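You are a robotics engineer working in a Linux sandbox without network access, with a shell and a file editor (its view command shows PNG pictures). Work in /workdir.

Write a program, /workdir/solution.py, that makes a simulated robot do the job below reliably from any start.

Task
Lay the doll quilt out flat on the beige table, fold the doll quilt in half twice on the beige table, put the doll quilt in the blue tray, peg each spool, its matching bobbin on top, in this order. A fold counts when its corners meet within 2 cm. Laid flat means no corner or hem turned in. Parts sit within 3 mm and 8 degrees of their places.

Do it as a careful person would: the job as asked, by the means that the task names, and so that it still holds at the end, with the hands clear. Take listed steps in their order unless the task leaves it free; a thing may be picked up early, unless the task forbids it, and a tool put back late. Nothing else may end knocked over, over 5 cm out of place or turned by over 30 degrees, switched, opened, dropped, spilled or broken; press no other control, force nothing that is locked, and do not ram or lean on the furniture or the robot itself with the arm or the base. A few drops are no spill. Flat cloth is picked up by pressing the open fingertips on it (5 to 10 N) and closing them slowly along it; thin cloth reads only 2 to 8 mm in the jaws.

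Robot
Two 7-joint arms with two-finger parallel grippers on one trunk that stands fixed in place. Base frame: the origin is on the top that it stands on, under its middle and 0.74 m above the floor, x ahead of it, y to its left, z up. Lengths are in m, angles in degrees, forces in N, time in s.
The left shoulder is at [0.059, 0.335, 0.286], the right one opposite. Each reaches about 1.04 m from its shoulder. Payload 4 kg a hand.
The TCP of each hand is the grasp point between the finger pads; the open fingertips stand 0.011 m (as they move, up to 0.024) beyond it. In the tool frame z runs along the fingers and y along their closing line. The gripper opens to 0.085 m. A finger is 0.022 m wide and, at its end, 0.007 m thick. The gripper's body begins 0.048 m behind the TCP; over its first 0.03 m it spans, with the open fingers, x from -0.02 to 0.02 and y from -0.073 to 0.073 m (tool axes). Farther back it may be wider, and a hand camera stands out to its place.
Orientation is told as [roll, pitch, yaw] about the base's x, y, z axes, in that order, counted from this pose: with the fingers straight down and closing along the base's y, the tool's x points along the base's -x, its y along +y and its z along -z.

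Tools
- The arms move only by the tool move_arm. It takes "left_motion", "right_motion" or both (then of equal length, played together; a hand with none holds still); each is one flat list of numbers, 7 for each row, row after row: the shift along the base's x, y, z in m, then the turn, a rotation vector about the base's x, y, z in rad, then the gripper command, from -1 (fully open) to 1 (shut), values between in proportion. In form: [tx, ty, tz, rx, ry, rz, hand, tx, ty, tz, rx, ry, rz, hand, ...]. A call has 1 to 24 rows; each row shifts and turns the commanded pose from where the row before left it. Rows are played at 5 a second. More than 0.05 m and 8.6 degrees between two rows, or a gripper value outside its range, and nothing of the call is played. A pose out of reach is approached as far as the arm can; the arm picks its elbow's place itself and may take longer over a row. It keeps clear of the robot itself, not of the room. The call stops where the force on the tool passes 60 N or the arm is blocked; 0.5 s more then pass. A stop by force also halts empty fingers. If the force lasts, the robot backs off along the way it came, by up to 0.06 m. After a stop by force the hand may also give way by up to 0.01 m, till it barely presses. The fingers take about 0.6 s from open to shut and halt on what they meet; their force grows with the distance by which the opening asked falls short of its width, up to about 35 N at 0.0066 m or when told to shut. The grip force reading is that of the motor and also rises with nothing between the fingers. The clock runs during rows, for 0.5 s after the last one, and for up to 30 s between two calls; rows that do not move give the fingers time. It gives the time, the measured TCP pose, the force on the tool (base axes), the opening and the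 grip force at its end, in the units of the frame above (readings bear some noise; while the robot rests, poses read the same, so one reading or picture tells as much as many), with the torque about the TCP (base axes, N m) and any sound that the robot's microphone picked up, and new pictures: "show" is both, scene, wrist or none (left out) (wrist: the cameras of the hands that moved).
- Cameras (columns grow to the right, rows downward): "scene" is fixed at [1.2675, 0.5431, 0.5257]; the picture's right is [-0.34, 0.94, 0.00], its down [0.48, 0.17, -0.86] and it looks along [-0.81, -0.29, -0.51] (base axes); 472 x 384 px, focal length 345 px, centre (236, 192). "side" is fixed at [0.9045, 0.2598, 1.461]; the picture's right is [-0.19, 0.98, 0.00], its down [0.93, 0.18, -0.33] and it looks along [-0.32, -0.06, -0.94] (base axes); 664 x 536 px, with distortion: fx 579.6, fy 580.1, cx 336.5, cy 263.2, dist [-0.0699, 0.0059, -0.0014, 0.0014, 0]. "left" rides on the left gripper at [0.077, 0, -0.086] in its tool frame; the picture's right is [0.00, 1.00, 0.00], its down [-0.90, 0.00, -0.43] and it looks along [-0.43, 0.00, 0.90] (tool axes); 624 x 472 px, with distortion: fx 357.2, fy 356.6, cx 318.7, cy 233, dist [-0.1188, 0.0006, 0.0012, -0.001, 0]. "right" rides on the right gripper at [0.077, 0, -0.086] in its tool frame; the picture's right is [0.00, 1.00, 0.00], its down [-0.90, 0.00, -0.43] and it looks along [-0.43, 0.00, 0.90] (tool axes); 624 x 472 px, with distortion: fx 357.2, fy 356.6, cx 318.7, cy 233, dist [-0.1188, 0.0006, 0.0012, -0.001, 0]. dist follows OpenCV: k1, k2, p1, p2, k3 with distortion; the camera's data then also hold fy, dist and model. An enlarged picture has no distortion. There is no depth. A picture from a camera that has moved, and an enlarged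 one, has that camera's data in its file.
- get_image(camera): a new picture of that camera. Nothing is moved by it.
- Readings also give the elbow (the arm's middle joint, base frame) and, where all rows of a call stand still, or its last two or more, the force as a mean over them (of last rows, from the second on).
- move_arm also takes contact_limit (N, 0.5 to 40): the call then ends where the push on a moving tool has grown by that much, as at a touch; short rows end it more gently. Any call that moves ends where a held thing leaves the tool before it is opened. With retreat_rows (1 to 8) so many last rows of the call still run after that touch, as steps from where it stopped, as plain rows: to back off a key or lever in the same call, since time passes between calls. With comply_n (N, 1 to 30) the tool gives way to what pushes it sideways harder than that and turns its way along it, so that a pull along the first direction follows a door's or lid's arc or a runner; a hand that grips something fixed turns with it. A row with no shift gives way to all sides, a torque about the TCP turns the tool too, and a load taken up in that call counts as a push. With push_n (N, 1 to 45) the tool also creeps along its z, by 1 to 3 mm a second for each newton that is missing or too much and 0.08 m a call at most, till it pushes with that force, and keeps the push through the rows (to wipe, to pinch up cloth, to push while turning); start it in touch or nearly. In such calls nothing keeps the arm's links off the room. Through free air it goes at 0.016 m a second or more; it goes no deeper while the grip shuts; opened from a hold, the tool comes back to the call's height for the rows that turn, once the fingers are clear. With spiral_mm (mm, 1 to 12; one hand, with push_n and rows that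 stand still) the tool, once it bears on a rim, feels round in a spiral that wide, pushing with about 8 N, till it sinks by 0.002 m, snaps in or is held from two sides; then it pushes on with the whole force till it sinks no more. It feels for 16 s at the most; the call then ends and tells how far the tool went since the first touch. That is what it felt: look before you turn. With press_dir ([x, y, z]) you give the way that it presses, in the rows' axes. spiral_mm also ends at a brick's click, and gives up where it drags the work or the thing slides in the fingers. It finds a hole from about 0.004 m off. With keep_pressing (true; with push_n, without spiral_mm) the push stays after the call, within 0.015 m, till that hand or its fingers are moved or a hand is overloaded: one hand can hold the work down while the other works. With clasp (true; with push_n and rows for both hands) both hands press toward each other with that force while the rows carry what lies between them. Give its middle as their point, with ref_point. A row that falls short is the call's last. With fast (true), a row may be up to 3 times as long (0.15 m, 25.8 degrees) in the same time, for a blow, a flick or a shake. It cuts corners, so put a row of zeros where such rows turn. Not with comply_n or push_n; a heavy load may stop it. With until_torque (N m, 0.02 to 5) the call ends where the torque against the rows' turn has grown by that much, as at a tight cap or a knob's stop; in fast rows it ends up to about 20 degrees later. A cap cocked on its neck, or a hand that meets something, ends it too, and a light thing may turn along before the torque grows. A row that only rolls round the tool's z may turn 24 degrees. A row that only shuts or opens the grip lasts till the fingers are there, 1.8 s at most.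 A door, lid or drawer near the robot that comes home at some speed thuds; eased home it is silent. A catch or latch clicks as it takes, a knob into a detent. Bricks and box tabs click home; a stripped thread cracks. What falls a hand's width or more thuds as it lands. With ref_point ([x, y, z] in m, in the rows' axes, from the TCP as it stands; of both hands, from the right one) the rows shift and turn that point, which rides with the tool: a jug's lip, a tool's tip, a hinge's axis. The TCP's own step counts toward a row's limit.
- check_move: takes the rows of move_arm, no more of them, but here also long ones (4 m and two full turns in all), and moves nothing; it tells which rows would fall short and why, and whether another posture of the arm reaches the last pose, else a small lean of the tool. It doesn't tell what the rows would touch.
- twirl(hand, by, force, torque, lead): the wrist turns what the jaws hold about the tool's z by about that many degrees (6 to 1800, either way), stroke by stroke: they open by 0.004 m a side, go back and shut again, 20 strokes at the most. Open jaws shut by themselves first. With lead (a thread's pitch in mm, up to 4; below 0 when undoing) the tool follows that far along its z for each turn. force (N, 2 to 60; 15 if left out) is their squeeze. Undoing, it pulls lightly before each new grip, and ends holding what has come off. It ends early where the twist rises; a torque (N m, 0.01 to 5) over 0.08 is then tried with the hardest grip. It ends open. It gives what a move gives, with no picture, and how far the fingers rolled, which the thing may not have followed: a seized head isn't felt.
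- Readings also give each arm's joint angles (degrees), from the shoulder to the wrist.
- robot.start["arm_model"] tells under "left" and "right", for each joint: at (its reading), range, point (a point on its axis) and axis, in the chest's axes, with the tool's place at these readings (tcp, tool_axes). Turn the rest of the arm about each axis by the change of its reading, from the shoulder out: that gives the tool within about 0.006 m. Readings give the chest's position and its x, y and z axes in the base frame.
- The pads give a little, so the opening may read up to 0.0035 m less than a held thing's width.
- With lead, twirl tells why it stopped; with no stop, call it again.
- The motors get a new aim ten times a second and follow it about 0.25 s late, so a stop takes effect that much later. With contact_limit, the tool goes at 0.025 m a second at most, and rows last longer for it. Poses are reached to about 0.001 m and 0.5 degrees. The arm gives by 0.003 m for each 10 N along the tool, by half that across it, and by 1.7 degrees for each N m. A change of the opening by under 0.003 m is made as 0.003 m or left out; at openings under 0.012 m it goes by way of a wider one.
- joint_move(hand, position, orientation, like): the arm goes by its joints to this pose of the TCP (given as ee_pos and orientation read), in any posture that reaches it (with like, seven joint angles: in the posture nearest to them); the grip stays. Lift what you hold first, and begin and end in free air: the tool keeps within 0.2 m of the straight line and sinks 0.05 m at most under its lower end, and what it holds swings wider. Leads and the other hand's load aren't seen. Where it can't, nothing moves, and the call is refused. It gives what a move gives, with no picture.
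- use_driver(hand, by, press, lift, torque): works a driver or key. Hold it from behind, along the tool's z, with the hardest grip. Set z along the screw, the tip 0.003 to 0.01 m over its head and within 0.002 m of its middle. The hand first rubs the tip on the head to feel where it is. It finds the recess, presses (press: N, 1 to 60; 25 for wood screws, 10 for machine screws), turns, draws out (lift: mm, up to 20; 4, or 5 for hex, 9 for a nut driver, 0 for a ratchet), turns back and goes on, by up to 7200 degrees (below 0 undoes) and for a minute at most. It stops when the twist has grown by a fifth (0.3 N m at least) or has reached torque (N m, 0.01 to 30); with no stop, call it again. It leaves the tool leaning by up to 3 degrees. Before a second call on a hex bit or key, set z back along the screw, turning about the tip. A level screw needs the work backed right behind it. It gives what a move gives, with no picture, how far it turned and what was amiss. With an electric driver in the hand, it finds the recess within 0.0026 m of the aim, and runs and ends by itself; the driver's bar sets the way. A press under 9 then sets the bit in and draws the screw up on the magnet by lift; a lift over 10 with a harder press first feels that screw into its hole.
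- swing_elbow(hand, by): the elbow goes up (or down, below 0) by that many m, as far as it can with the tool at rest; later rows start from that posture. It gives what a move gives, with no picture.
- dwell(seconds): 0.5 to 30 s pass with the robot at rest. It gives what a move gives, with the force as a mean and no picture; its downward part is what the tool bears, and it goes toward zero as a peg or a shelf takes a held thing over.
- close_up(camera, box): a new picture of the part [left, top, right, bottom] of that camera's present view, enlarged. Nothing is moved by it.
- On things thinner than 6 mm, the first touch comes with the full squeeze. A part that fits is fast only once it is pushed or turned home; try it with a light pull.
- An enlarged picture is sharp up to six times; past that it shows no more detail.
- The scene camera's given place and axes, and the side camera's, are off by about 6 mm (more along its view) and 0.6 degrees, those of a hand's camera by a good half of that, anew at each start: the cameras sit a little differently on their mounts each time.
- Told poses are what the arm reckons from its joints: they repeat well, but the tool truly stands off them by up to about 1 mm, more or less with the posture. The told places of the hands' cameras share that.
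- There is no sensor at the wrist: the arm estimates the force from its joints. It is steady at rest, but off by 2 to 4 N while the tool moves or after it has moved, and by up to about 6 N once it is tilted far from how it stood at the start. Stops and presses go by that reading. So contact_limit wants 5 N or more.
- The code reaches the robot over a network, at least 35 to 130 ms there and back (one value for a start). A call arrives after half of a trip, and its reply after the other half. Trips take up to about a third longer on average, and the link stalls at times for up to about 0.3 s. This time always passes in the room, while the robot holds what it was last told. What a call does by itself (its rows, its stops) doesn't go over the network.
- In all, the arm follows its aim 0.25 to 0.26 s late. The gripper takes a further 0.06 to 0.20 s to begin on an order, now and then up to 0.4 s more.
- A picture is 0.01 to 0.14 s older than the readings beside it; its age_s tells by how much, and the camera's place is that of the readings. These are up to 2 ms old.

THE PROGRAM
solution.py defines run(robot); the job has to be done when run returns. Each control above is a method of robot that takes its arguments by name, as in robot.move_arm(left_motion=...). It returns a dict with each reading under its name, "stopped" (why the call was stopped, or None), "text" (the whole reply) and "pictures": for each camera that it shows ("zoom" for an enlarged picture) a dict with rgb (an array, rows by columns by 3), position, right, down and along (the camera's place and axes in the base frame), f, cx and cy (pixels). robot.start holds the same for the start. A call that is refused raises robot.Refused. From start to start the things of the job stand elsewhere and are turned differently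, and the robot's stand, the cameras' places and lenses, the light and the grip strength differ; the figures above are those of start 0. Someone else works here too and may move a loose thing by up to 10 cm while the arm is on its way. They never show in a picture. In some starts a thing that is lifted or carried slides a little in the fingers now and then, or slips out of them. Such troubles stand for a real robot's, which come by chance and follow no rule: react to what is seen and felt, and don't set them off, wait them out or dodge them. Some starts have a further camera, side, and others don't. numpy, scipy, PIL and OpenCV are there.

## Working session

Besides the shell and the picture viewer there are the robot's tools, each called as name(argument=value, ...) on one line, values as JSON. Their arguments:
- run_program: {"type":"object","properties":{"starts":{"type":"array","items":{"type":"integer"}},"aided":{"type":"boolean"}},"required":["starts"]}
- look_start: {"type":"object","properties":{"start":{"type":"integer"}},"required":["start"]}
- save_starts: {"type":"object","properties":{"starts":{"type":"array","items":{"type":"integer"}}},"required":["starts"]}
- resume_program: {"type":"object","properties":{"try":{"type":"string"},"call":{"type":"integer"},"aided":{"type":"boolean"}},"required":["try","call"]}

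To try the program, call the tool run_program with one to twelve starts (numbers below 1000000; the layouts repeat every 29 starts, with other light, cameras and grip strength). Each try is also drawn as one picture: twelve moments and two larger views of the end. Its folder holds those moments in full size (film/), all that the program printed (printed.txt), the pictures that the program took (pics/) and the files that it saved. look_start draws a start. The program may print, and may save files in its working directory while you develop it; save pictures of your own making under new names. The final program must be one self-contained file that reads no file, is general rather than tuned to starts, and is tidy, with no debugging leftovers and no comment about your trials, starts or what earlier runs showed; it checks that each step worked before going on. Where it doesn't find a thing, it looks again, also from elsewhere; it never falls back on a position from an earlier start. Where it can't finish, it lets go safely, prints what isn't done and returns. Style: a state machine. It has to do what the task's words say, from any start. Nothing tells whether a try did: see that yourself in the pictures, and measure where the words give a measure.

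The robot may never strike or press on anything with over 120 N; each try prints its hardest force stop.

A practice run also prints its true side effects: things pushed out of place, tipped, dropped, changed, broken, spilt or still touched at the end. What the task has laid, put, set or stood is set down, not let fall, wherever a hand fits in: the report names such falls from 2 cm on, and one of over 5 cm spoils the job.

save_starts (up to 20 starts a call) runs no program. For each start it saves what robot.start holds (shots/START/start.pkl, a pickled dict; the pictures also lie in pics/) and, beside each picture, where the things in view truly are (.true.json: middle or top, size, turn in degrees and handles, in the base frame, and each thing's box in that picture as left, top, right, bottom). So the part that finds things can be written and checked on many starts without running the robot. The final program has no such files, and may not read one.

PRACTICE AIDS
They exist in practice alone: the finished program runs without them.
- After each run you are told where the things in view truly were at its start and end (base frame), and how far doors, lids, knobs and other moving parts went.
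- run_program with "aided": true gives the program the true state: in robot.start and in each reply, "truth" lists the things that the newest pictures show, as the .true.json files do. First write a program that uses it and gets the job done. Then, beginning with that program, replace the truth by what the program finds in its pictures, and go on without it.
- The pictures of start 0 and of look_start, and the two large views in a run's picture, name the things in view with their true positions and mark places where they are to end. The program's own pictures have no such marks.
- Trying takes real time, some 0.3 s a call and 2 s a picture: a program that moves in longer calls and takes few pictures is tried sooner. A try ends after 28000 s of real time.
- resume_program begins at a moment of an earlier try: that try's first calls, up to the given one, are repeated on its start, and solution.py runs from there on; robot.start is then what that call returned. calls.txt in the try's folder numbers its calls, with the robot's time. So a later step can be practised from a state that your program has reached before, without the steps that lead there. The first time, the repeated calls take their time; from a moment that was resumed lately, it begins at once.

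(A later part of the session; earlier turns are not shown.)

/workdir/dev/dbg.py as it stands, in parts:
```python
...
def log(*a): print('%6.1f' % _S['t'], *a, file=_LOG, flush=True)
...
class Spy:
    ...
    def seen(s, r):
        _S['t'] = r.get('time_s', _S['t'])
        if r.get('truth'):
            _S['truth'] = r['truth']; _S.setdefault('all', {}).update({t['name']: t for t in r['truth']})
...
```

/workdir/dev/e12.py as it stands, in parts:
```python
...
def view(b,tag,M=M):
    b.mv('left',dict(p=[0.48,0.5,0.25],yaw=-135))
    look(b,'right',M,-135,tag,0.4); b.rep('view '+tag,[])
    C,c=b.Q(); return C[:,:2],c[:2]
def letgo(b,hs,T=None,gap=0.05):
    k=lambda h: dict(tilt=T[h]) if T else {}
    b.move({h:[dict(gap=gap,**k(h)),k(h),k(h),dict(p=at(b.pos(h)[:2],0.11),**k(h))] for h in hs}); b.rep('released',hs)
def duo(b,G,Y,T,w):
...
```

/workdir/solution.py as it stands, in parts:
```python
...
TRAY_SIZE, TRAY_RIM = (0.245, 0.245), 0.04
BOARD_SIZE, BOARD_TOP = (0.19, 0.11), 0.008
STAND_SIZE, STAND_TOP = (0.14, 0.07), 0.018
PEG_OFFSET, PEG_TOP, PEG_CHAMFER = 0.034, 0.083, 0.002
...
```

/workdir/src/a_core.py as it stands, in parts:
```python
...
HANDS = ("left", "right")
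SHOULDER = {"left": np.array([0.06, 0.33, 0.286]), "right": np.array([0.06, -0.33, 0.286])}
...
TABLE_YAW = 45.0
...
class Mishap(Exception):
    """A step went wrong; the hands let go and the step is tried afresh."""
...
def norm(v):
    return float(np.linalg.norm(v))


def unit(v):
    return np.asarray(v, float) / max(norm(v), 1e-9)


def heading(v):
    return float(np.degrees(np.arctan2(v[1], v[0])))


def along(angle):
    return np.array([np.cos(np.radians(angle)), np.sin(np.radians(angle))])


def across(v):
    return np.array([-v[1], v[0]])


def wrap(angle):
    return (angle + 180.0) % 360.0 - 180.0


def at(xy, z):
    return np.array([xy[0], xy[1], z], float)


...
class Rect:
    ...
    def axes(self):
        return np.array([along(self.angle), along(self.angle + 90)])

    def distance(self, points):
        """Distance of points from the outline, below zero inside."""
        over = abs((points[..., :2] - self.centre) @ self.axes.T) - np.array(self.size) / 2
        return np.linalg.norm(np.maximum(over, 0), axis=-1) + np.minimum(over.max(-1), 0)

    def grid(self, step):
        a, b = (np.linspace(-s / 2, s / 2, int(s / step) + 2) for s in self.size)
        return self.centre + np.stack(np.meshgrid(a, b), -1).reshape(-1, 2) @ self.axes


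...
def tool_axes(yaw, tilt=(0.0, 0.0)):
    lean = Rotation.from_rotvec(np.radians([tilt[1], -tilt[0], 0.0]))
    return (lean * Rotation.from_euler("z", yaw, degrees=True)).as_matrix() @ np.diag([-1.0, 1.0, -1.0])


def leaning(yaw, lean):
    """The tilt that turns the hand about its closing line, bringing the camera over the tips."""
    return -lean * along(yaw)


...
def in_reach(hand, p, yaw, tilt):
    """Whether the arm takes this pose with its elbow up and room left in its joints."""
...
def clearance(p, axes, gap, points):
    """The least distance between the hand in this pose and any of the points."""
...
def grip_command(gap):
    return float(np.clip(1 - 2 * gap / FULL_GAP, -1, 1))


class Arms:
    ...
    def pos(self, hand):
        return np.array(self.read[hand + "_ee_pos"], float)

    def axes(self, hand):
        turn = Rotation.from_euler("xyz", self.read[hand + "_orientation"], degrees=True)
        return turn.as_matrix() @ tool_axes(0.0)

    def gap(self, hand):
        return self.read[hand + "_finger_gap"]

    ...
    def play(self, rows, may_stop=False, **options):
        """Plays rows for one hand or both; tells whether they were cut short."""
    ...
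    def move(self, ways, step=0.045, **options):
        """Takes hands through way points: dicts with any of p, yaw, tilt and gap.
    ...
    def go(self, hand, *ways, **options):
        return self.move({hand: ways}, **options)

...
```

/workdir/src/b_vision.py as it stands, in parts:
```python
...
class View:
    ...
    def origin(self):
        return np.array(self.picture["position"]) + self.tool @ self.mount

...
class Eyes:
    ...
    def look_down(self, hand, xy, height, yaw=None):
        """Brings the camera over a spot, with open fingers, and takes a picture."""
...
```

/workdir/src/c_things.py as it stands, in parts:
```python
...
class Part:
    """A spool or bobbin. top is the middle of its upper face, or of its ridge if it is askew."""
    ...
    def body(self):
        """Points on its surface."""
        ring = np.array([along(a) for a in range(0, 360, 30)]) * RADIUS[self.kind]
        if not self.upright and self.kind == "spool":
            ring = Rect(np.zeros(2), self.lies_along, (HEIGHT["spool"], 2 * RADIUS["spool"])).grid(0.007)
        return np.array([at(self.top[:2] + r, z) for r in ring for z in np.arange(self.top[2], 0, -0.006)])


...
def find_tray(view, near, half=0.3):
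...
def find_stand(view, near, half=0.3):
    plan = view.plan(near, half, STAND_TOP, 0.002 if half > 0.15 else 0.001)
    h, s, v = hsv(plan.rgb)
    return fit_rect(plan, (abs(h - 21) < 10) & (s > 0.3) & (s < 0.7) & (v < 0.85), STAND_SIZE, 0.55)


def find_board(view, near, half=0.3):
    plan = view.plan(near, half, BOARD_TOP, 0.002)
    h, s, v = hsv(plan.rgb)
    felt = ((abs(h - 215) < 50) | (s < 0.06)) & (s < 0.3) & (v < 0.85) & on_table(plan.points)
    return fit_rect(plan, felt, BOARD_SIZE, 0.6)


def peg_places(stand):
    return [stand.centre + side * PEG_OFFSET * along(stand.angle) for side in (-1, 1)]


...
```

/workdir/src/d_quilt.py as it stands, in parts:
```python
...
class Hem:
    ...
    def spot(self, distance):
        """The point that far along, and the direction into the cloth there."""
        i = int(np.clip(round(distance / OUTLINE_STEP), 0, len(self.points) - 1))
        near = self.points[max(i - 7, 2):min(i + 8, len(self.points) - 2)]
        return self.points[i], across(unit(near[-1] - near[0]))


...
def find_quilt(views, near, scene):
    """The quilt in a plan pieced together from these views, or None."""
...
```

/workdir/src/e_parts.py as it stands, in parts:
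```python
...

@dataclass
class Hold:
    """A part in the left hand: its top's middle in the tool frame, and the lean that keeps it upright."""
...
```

View /workdir/view/a.png

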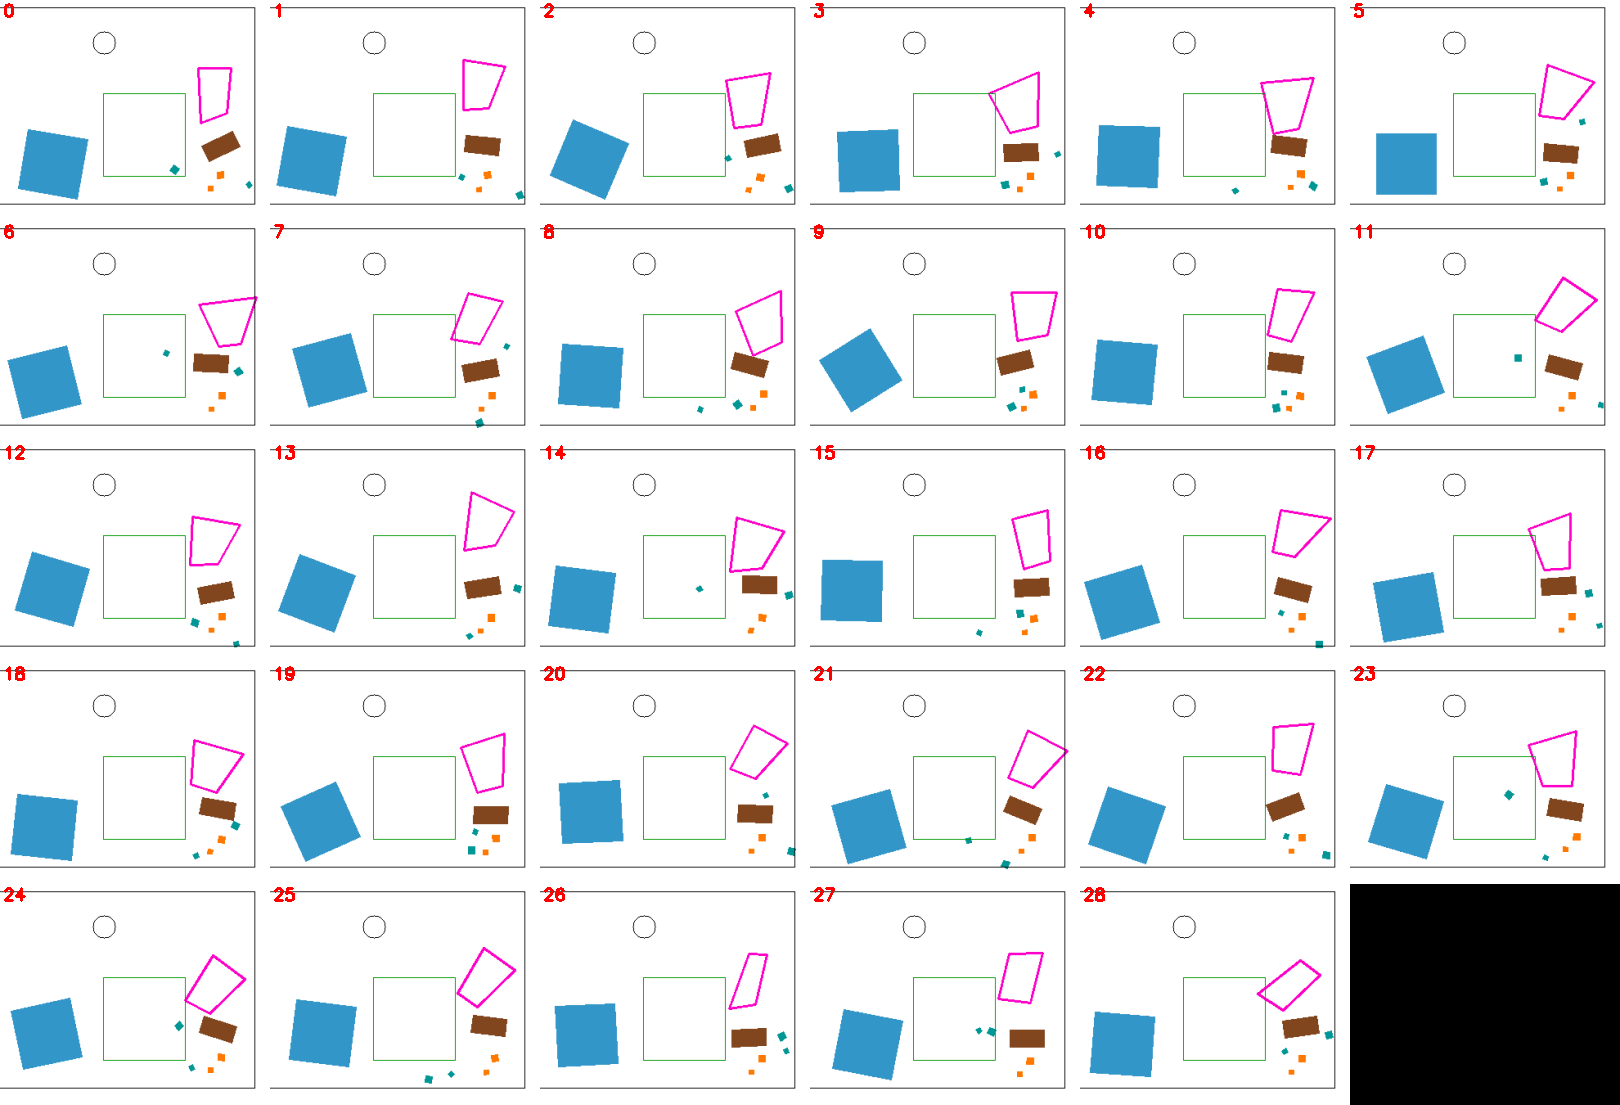

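```bash
cd /workdir; cp -r src bak/src0; cat > src/e_scene.py <<'E'


# ---------------------------------------------------------------------------- the scene

class Scene:
    """Where things were last seen."""

    def __init__(self):
        self.tray = self.stand = self.board = self.quilt = None
        self.parts = {}
        self.pegged = {}

    def note_stand(self, stand):
        """Keeps the stand's direction, and so the order of its pegs, as it was."""
        if stand is not None:
            if self.stand is not None and abs(wrap(stand.angle - self.stand.angle)) > 90:
                stand.angle += 180
            log('stand', stand.centre.round(4), stand.angle, true_rect('peg stand'))  #DBG
            self.stand = stand

    def note_furniture(self, view):
        self.note_stand(find_stand(view, view.origin))
        self.tray = find_tray(view, view.origin) or self.tray
        self.board = find_board(view, view.origin) or self.board
        log('tray', self.tray, true_rect('blue tray'), 'board', self.board)  #DBG

    def shows_things(self, view, points, rgb):
        """Which of these points on the table have the stand, the board or the tray before them."""
        covered = np.zeros(len(points), bool)
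        for rect, top in ((self.stand, STAND_TOP), (self.board, BOARD_TOP), (self.tray, TRAY_RIM)):
            if rect is not None:
                raised = view.origin + (points - view.origin) * (1 - top / view.origin[2])
                within = np.minimum(rect.distance(points), rect.distance(raised)) < 0.01
                if rect is self.tray:
                    within[within] = tray_blue(rgb[within]) | (rect.distance(raised[within]) > -0.012)
                covered |= within
        return covered

    def obstacles(self, without=None, cloth=True):
        """Points on everything that a hand has to keep clear of."""
        points = [part.body() for key, part in self.parts.items() if key != without]
        if self.tray is not None:
            points.append([at(xy, z) for xy in self.tray.rim(0.006) for z in (TRAY_RIM, TRAY_RIM / 2)])
        if self.board is not None:
            rim = Rect(self.board.centre, self.board.angle, np.add(BOARD_SIZE, 0.012))
            points.append([at(xy, BOARD_TOP - 0.002) for xy in rim.grid(0.006)])
        if self.stand is not None:
            points.append([at(xy, STAND_TOP) for xy in self.stand.grid(0.006)])
            for index, xy in enumerate(peg_places(self.stand)):
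                points.append([at(xy, z) for z in np.arange(PEG_TOP + 0.004, 0, -0.005)])
                if index in self.pegged.values():
                    points.append(Part("spool", None, at(xy, PEG_TOP - 0.006)).body())
        if cloth and self.quilt is not None:
            points.append([at(xy, 0.015) for xy in self.quilt.outline[::3]])
        return np.vstack([np.zeros((0, 3))] + [np.reshape(p, (-1, 3)) for p in points])

    def work_area(self):
        """A free square of the quilt's size on the table, as near as may be to where both hands reach best."""
        best = (SHOULDER["left"][:2] + SHOULDER["right"][:2]) / 2 + 0.38 * U - 0.14 * V
        fixed = np.vstack([rect.rim(0.01) for rect in (self.tray, self.stand, self.board) if rect is not None])

        def cost(area):
            room = Rect(area.centre, area.angle, (QUILT_SIDE, QUILT_SIDE + 0.06)).distance(fixed).min()
            return norm(area.centre - best) + 0.003 * abs(area.angle - TABLE_YAW) - 2 * min(room, 0.035) - 6 * min(room, 0.01)

        return min((Rect(best + u * U + v * V, TABLE_YAW + turn, (QUILT_SIDE, QUILT_SIDE))
                    for u in np.arange(-0.06, 0.081, 0.005) for v in np.arange(-0.04, 0.161, 0.02)
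                    for turn in (0, -10, 10, -20, 20)), key=cost)
E
cat > src/f_cloth.py <<'E'


# ---------------------------------------------------------------------------- handling the quilt

@dataclass
class Pinch:
    """Where open fingertips press on the cloth, and how the hand shifts while they close."""
    xy: np.ndarray
    yaw: float
    width: float
    lean: float = 0.0
    shift: tuple = (0.0, 0.0)


def splay(span):
    """The lean of each hand that keeps the wrists apart when the tips are this close."""
    return {"left": np.interp(span, [0.13, 0.22], [-8.0, 0.0]), "right": np.interp(span, [0.13, 0.22], [10.0, 0.0])}


def pair(middle, z, direction, span, trail=None):
    """Way points for both hands, side by side with the left one toward the direction.

    trail is a further tilt for both; without it hands that are far apart lean as their reach asks.
    """
    ways = {}
    for hand, side in zip(HANDS, (1, -1)):
        tilt = leaning(direction + 180, splay(span)[hand]) + (0.0 if trail is None else trail)
        ways[hand] = dict(p=at(middle + side * span / 2 * along(direction), z), yaw=direction + 180,
                          tilt="reach" if trail is None and span > 0.22 else tilt)
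    return ways


class QuiltHandler:
    """Looks at, spreads, folds and carries the quilt.

    Cloth is always lifted clear and then drawn over the table as it is lowered, so that it
    comes to lie straight behind the hands.
    """

    HELD_GAP = 0.0009
    PACKET_SPAN = 0.128

    def __init__(self, arms, eyes, scene):
        self.arms, self.eyes, self.scene = arms, eyes, scene
        self.area = None

    def look(self):
        """Finds the quilt's whole outline from above, with more pictures where one doesn't do."""
        scene = self.scene
        near = self.area.centre if scene.quilt is None else scene.quilt.centre
        spots = [self.area.centre + u * U + v * V for u, v in ((0, 0), (0.27, 0.1), (-0.3, -0.05), (0.27, -0.12))]
        hand = "left" if near @ U > self.area.centre @ U + 0.12 or near @ U < self.area.centre @ U - 0.15 else "right"
        aim, views = near - 0.11 * U, []
        for _ in range(5):
            self.arms.park(HANDS[hand == "left"])
            views.append(self.eyes.look_down(hand, aim, 0.51 if hand == "right" else 0.45, TABLE_YAW + 180))
            scene.note_furniture(views[-1])
            quilt = find_quilt(views, near, scene)
            if quilt is not None and not len(quilt.hidden):
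                scene.quilt = quilt
                show(quilt)  #DBG
                return quilt
            if quilt is None:
                hand, near, views = "left", spots[0], []
                spots.append(spots.pop(0))
            aim = near - 0.08 * U if quilt is None else (quilt.hidden[len(quilt.hidden) // 2] + quilt.centre) / 2 - 0.08 * U
        raise Mishap("the whole quilt doesn't show")

    def feasible(self, pinches):
        """Gives each pinch the least lean that its hand can take there; tells whether all have one."""
        obstacles = self.scene.obstacles(cloth=False)
        for hand, pinch in pinches.items():
            for lean in sorted(pinch.lean + np.arange(-30, 31, 2), key=lambda lean: abs(lean - pinch.lean)):
                tilt = leaning(pinch.yaw, lean)
                if (all(in_reach(hand, at(pinch.xy, z), pinch.yaw, tilt) for z in (0.02, 0.12))
                        and clearance(at(pinch.xy, 0.022), tool_axes(pinch.yaw, tilt), pinch.width, obstacles) > 0.005):
                    pinch.lean = lean
                    break
            else:
                return False
        return True

    def pinch(self, pinches, quilt):
        """Presses the open fingertips on the cloth and closes them along it."""
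        arms = self.arms
        ways = {h: [dict(p=at(p.xy, 0.10), yaw=p.yaw, tilt=leaning(p.yaw, p.lean), gap=p.width)] for h, p in pinches.items()}
        if len(pinches) == 2:
            apart = pinches["left"].xy - pinches["right"].xy
            aside = unit(apart) * max(0.32 - norm(apart), 0.0) / 2
            for hand, side in zip(HANDS, (1, -1)):
                ways[hand].insert(0, dict(ways[hand][0], p=at(pinches[hand].xy + side * aside, 0.17)))
        else:
            (hand, only), = pinches.items()
            arms.park(HANDS[hand == "left"])
            ways[hand].insert(0, dict(ways[hand][0], p=at(only.xy, 0.17)))
        arms.move(ways)
        for hand, pinch in pinches.items():
            if norm(arms.pos(hand) - at(pinch.xy, 0.10)) > 0.006:
                raise Mishap("the %s hand doesn't get to the quilt" % hand)
            drift = quilt.drift(self.eyes.look(hand), pinch.xy)
            if drift is not None:
                pinch.xy = pinch.xy + drift
            elif not quilt.still_at(self.eyes.last, pinch.xy):
                raise Mishap("the quilt has moved")
        arms.move({h: [dict(p=at(p.xy, 0.036), yaw=p.yaw, tilt=leaning(p.yaw, p.lean))] for h, p in pinches.items()})
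        arms.move({h: [dict(p=at(p.xy, 0.005))] for h, p in pinches.items()}, step=0.005, contact_limit=6)
        mark('touch', arms)  #DBG
        arms.play({h: [[*np.divide(p.shift, 4), 0, 0, 0, 0, grip] for grip in np.linspace(arms.grip[h], 1, 5)[1:]]
                   + [[0, 0, 0, 0, 0, 0, 1]] for h, p in pinches.items()}, push_n=PAR.get('push', 7))
        mark('closed', arms)  #DBG
        self.check_grip(pinches)

    def check_grip(self, hands):
        for hand in hands:
            if self.arms.gap(hand) < self.HELD_GAP:
                raise Mishap("the %s hand has no cloth" % hand)

    def carry(self, pairs, step=0.045):
        self.arms.move({h: [ways[h] for ways in pairs] for h in HANDS}, step=step)
        mark('carried', self.arms)  #DBG
        self.check_grip(HANDS)

    def held_pair(self):
        """The middle between the hands, and the direction and distance from the right one to the left."""
        left, right = (self.arms.pos(h)[:2] for h in HANDS)
        return (left + right) / 2, heading(left - right), norm(left - right)

    def release(self, hands, gap, forward=(0.0, 0.0)):
        """Opens the fingers and draws them out of the cloth, the two hands away from each other."""
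        arms = self.arms
        ways = {h: [dict(gap=gap)] * 3 + [dict(p=at(arms.pos(h)[:2] + forward, z)) for z in (0.075, 0.14)] for h in hands}
        if len(hands) == 2:
            middle, direction, span = self.held_pair()
            for hand, way in pair(middle + forward, 0.2, direction, max(span, 0.32)).items():
                ways[hand].append(dict(p=way["p"], tilt="reach"))
        arms.move(ways)
        mark('released', arms)  #DBG

    def put_down(self):
        """After a mishap, lowers whatever cloth is still held onto the work area and lets go."""
        arms = self.arms
        shut = [h for h in HANDS if arms.grip[h] > 0.99]
        holding = [h for h in shut if arms.gap(h) >= self.HELD_GAP and arms.pos(h)[2] > 0.05]
        if holding:
            shift = self.area.centre - np.mean([arms.pos(h)[:2] for h in holding], 0)
            arms.move({h: [dict(p=at(arms.pos(h), max(arms.pos(h)[2], 0.33)), tilt="reach"),
                           dict(p=at(arms.pos(h)[:2] + shift + 0.08 * V, 0.33), tilt="reach"),
                           dict(p=at(arms.pos(h)[:2] + shift - 0.1 * V, 0.05), tilt="reach")] for h in shut}, may_stop=True)
            self.scene.quilt = None
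        if shut:
            self.release(shut, 0.04)

    def drape(self, quilt, skip):
        """Lifts the quilt by a corner, or the likeliest thing to one, and draws it out along its diagonal."""
        arms, hand = self.arms, "left"
        merit = (np.minimum(quilt.turn, 90) / 90 + quilt.is_hem + 4 * np.linalg.norm(quilt.outline - quilt.centre, axis=1))
        merit[quilt.corners] += 1
        choices = []
        for i in np.argsort(-merit):
            if len(choices) <= skip and all(norm(quilt.outline[i] - c.xy) > 0.05 for c in choices):
                inward = quilt.inward_at(i)
                options = [Pinch(quilt.outline[i] + 0.02 * inward, heading(inward) + turn, 0.06) for turn in (90, -90)]
                choices += [p for p in options if self.feasible({hand: p})][:1]
        if not choices:
            raise Mishap("no edge of the quilt is in reach")
        self.pinch({hand: choices[-1]}, quilt)
        forward = -unit(self.area.axes.sum(0))
        ways = [dict(p=at(self.area.centre + d * forward, z), yaw=heading(forward) - 90, tilt="reach")
                for d, z in ((-0.28, 0.48), (-0.23, 0.34), (0.12, 0.07), (0.21, 0.04))]
        arms.go(hand, dict(p=at(arms.pos(hand), 0.12)), dict(p=at((arms.pos(hand)[:2] + quilt.centre) / 2, 0.36), tilt="reach"), ways[0])
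        mark('hanging', arms)  #DBG
        self.check_grip([hand])
        arms.go(hand, *ways[1:], step=0.035)
        self.release([hand], 0.05)
        self.scene.quilt = None

    def hem_pinches(self, hem):
        """Pinches near the two ends of a hem and the length of cloth between them, or None."""
        insets = [0.018 if corner else 0.028 for corner in hem.corner_ends]
        for give in ((0, 0), (0.03, 0), (0, 0.03), (0.06, 0), (0, 0.06)):
            first, last = insets[0] + give[0], hem.length - insets[1] - give[1]
            ends = [hem.spot(first), hem.spot(last)]
            if norm(ends[0][0] - ends[1][0]) < 0.125:
                continue
            order = 1 if abs(wrap(heading(ends[0][0] - ends[1][0]) - TABLE_YAW - 35)) < 90 else -1
            apart = ends[::order][0][0] - ends[::order][1][0]
            pinches = {h: Pinch(xy + 0.029 * inward, heading(order * -across(inward)), 0.05,
                                splay(norm(apart))[h], 0.025 * inward) for h, (xy, inward) in zip(HANDS, ends[::order])}
            if self.feasible(pinches):
                span = min(last - first - 0.003, norm(apart) + 0.04, QUILT_SIDE - 0.039)
                slack = QUILT_SIDE - 0.036 - span
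                known = np.array(hem.corner_ends[::order]) & (np.array(give[::order]) == 0)
                return pinches, span, slack / 2 * (int(known[0]) - int(known[1])), order
        return None

    def spread(self, quilt):
        """Lifts the quilt by its longest free hem and lays it down square; tells whether there was one."""
        grasps = [grasp for hem in quilt.hems if hem.length > 0.16 for grasp in [self.hem_pinches(hem)] if grasp]
        if not grasps:
            return False
        pinches, span, off_centre, order = max(grasps, key=lambda grasp: grasp[1] + 0.01 * (grasp[3] < 0))
        log('spread', round(span, 3), round(off_centre, 3), order, pinches)  #DBG
        self.pinch(pinches, quilt)
        arms, side = self.arms, self.area.axes[0]
        middle, direction, apart = self.held_pair()
        forward = order * across(side)
        centre = self.area.centre + off_centre * side
        extra = 0.1 * (QUILT_SIDE - 0.039 - span)
        arms.move({h: [dict(p=at(arms.pos(h), 0.12))] for h in HANDS})
        self.carry([pair((middle + quilt.centre) / 2, 0.3, direction, apart),
                    pair(centre - 0.08 * forward, 0.37 + extra, (direction + self.area.angle) / 2, apart),
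                    pair(centre - 0.16 * forward, 0.37 + extra, self.area.angle, span)])
        self.carry([pair(centre + d * forward, z, self.area.angle, span) for d, z in
                    ((-0.22, 0.34), (-0.19, 0.29), (0.02, 0.10), (0.11, 0.07), (0.075, 0.033))], step=0.03)
        arms.move({h: [dict(p=at(arms.pos(h), 0.015))] for h in HANDS}, step=0.005, contact_limit=5)
        arms.play({h: [[*(0.058 * forward + outward * 0.011 * side) / 4, 0, 0, 0, 0, grip]
                       for grip in np.linspace(1, grip_command(0.05), 5)[1:]] for h, outward in zip(HANDS, (1, -1))}, push_n=5)
        self.release(HANDS, 0.05)
        self.scene.quilt = None
        return True

    def middle_line(self, quilt, direction, span, width):
        """Pinches on the line through the middle of the quilt's box, or None if out of reach."""
        pinches = {h: Pinch(way["p"][:2], way["yaw"], width, splay(span)[h])
                   for h, way in pair(quilt.box.centre, 0.0, direction, span).items()}
        return pinches if self.feasible(pinches) else None

    def fold_once(self, quilt):
        """Lifts the flat quilt along its middle and lays the two halves down on each other."""
        pinches = self.middle_line(quilt, quilt.box.angle, quilt.box.size[0] - 0.035, 0.05)
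        if pinches is None:
            return False
        self.pinch(pinches, quilt)
        middle, direction, span = self.held_pair()
        centre, forward = self.area.centre, self.area.axes[1]
        self.carry([pair(middle, 0.05, direction, span), pair(middle - 0.04 * forward, 0.2, direction, span)]
                   + [pair(centre + d * forward, z, self.area.angle, span) for d, z in
                      ((-0.10, 0.20), (-0.07, 0.15), (0.04, 0.05), (0.08, 0.035))], step=0.03)
        self.release(HANDS, 0.05)
        self.scene.quilt = None
        return True

    def fold_twice(self, quilt):
        """Does the same across the folded strip, the fingers trailing as they lay it down."""
        box = quilt.box
        pinches = self.middle_line(quilt, box.angle + 90 * (box.size[0] > box.size[1]), self.PACKET_SPAN, PAR.get('w2', 0.06))
        if pinches is None:
            return False
        self.pinch(pinches, quilt)
        middle, direction, span = self.held_pair()
        centre, angle, forward = self.area.centre, self.area.angle, -self.area.axes[1]
        self.carry([pair(middle, 0.05, direction, span), pair(middle, 0.22, direction, span)]
                   + [pair(middle + t * (centre - 0.14 * forward - middle), 0.22, direction + t * (angle - direction), span)
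                      for t in (1 / 3, 2 / 3, 1)], step=0.04)
        self.carry([pair(centre + d * forward, z, angle, span, -35 * forward) for d, z in
                    ((-0.14, 0.19), (-0.09, 0.15), (0.0, 0.065), (0.03, 0.055), (0.04, 0.04))], step=0.03)
        self.release(HANDS, 0.03, 0.05 * forward)
        self.scene.quilt = None
        return True

    def stow(self, quilt):
        """Lifts the packet by its second fold and lays it into the tray, square with the walls."""
        box, tray = quilt.box, self.scene.tray
        edge = box.centre - box.axes[1] * (box.size[1] / 2 - 0.012)
        edge = edge + box.axes[0] * quilt.middle_along(edge, box.axes[0])
        pinches = {h: Pinch(way["p"][:2], way["yaw"], 0.05, splay(self.PACKET_SPAN)[h])
                   for h, way in pair(edge, 0.0, box.angle, self.PACKET_SPAN).items()}
        if not self.feasible(pinches):
            return False
        self.pinch(pinches, quilt)
        middle, direction, span = self.held_pair()
        square = (tray.angle - TABLE_YAW + 45) % 90 - 45
        angle = TABLE_YAW + 90 + np.clip(square, -PAR.get('sq', 20), PAR.get('sq', 20))
        forward = along(angle - 90)
        start = tray.centre - 0.07 * forward
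        self.carry([pair(middle, 0.05, direction, span), pair(middle + 0.1 * box.axes[1], 0.23, direction, span)]
                   + [pair(middle + 0.1 * box.axes[1] + t * (start - middle - 0.1 * box.axes[1]), 0.24, direction + t * (angle - direction),
                           span, -35 * t**2 * along(direction + t * (angle - direction) - 90)) for t in (1 / 3, 2 / 3, 1)], step=0.04)
        self.carry([pair(tray.centre + d * forward, z, angle, span, -lean * forward) for d, z, lean in
                    ((-0.07, 0.19, 35), (-0.04, 0.155, 30), (0.05, 0.07, 20), (0.07, 0.047, 15))], step=0.03)
        self.release(HANDS, 0.035)
        return True
E
python3 - <<'E'
s=open('/workdir/src/e_parts.py').read()
s=s[s.index("@dataclass\nclass Hold"):]
open('/workdir/src/g_parts.py','w').write("\n\n# ---------------------------------------------------------------------------- handling spools and bobbins\n\n"+s)
import os; os.remove('/workdir/src/e_parts.py')
E
```

```text
(no output)
```

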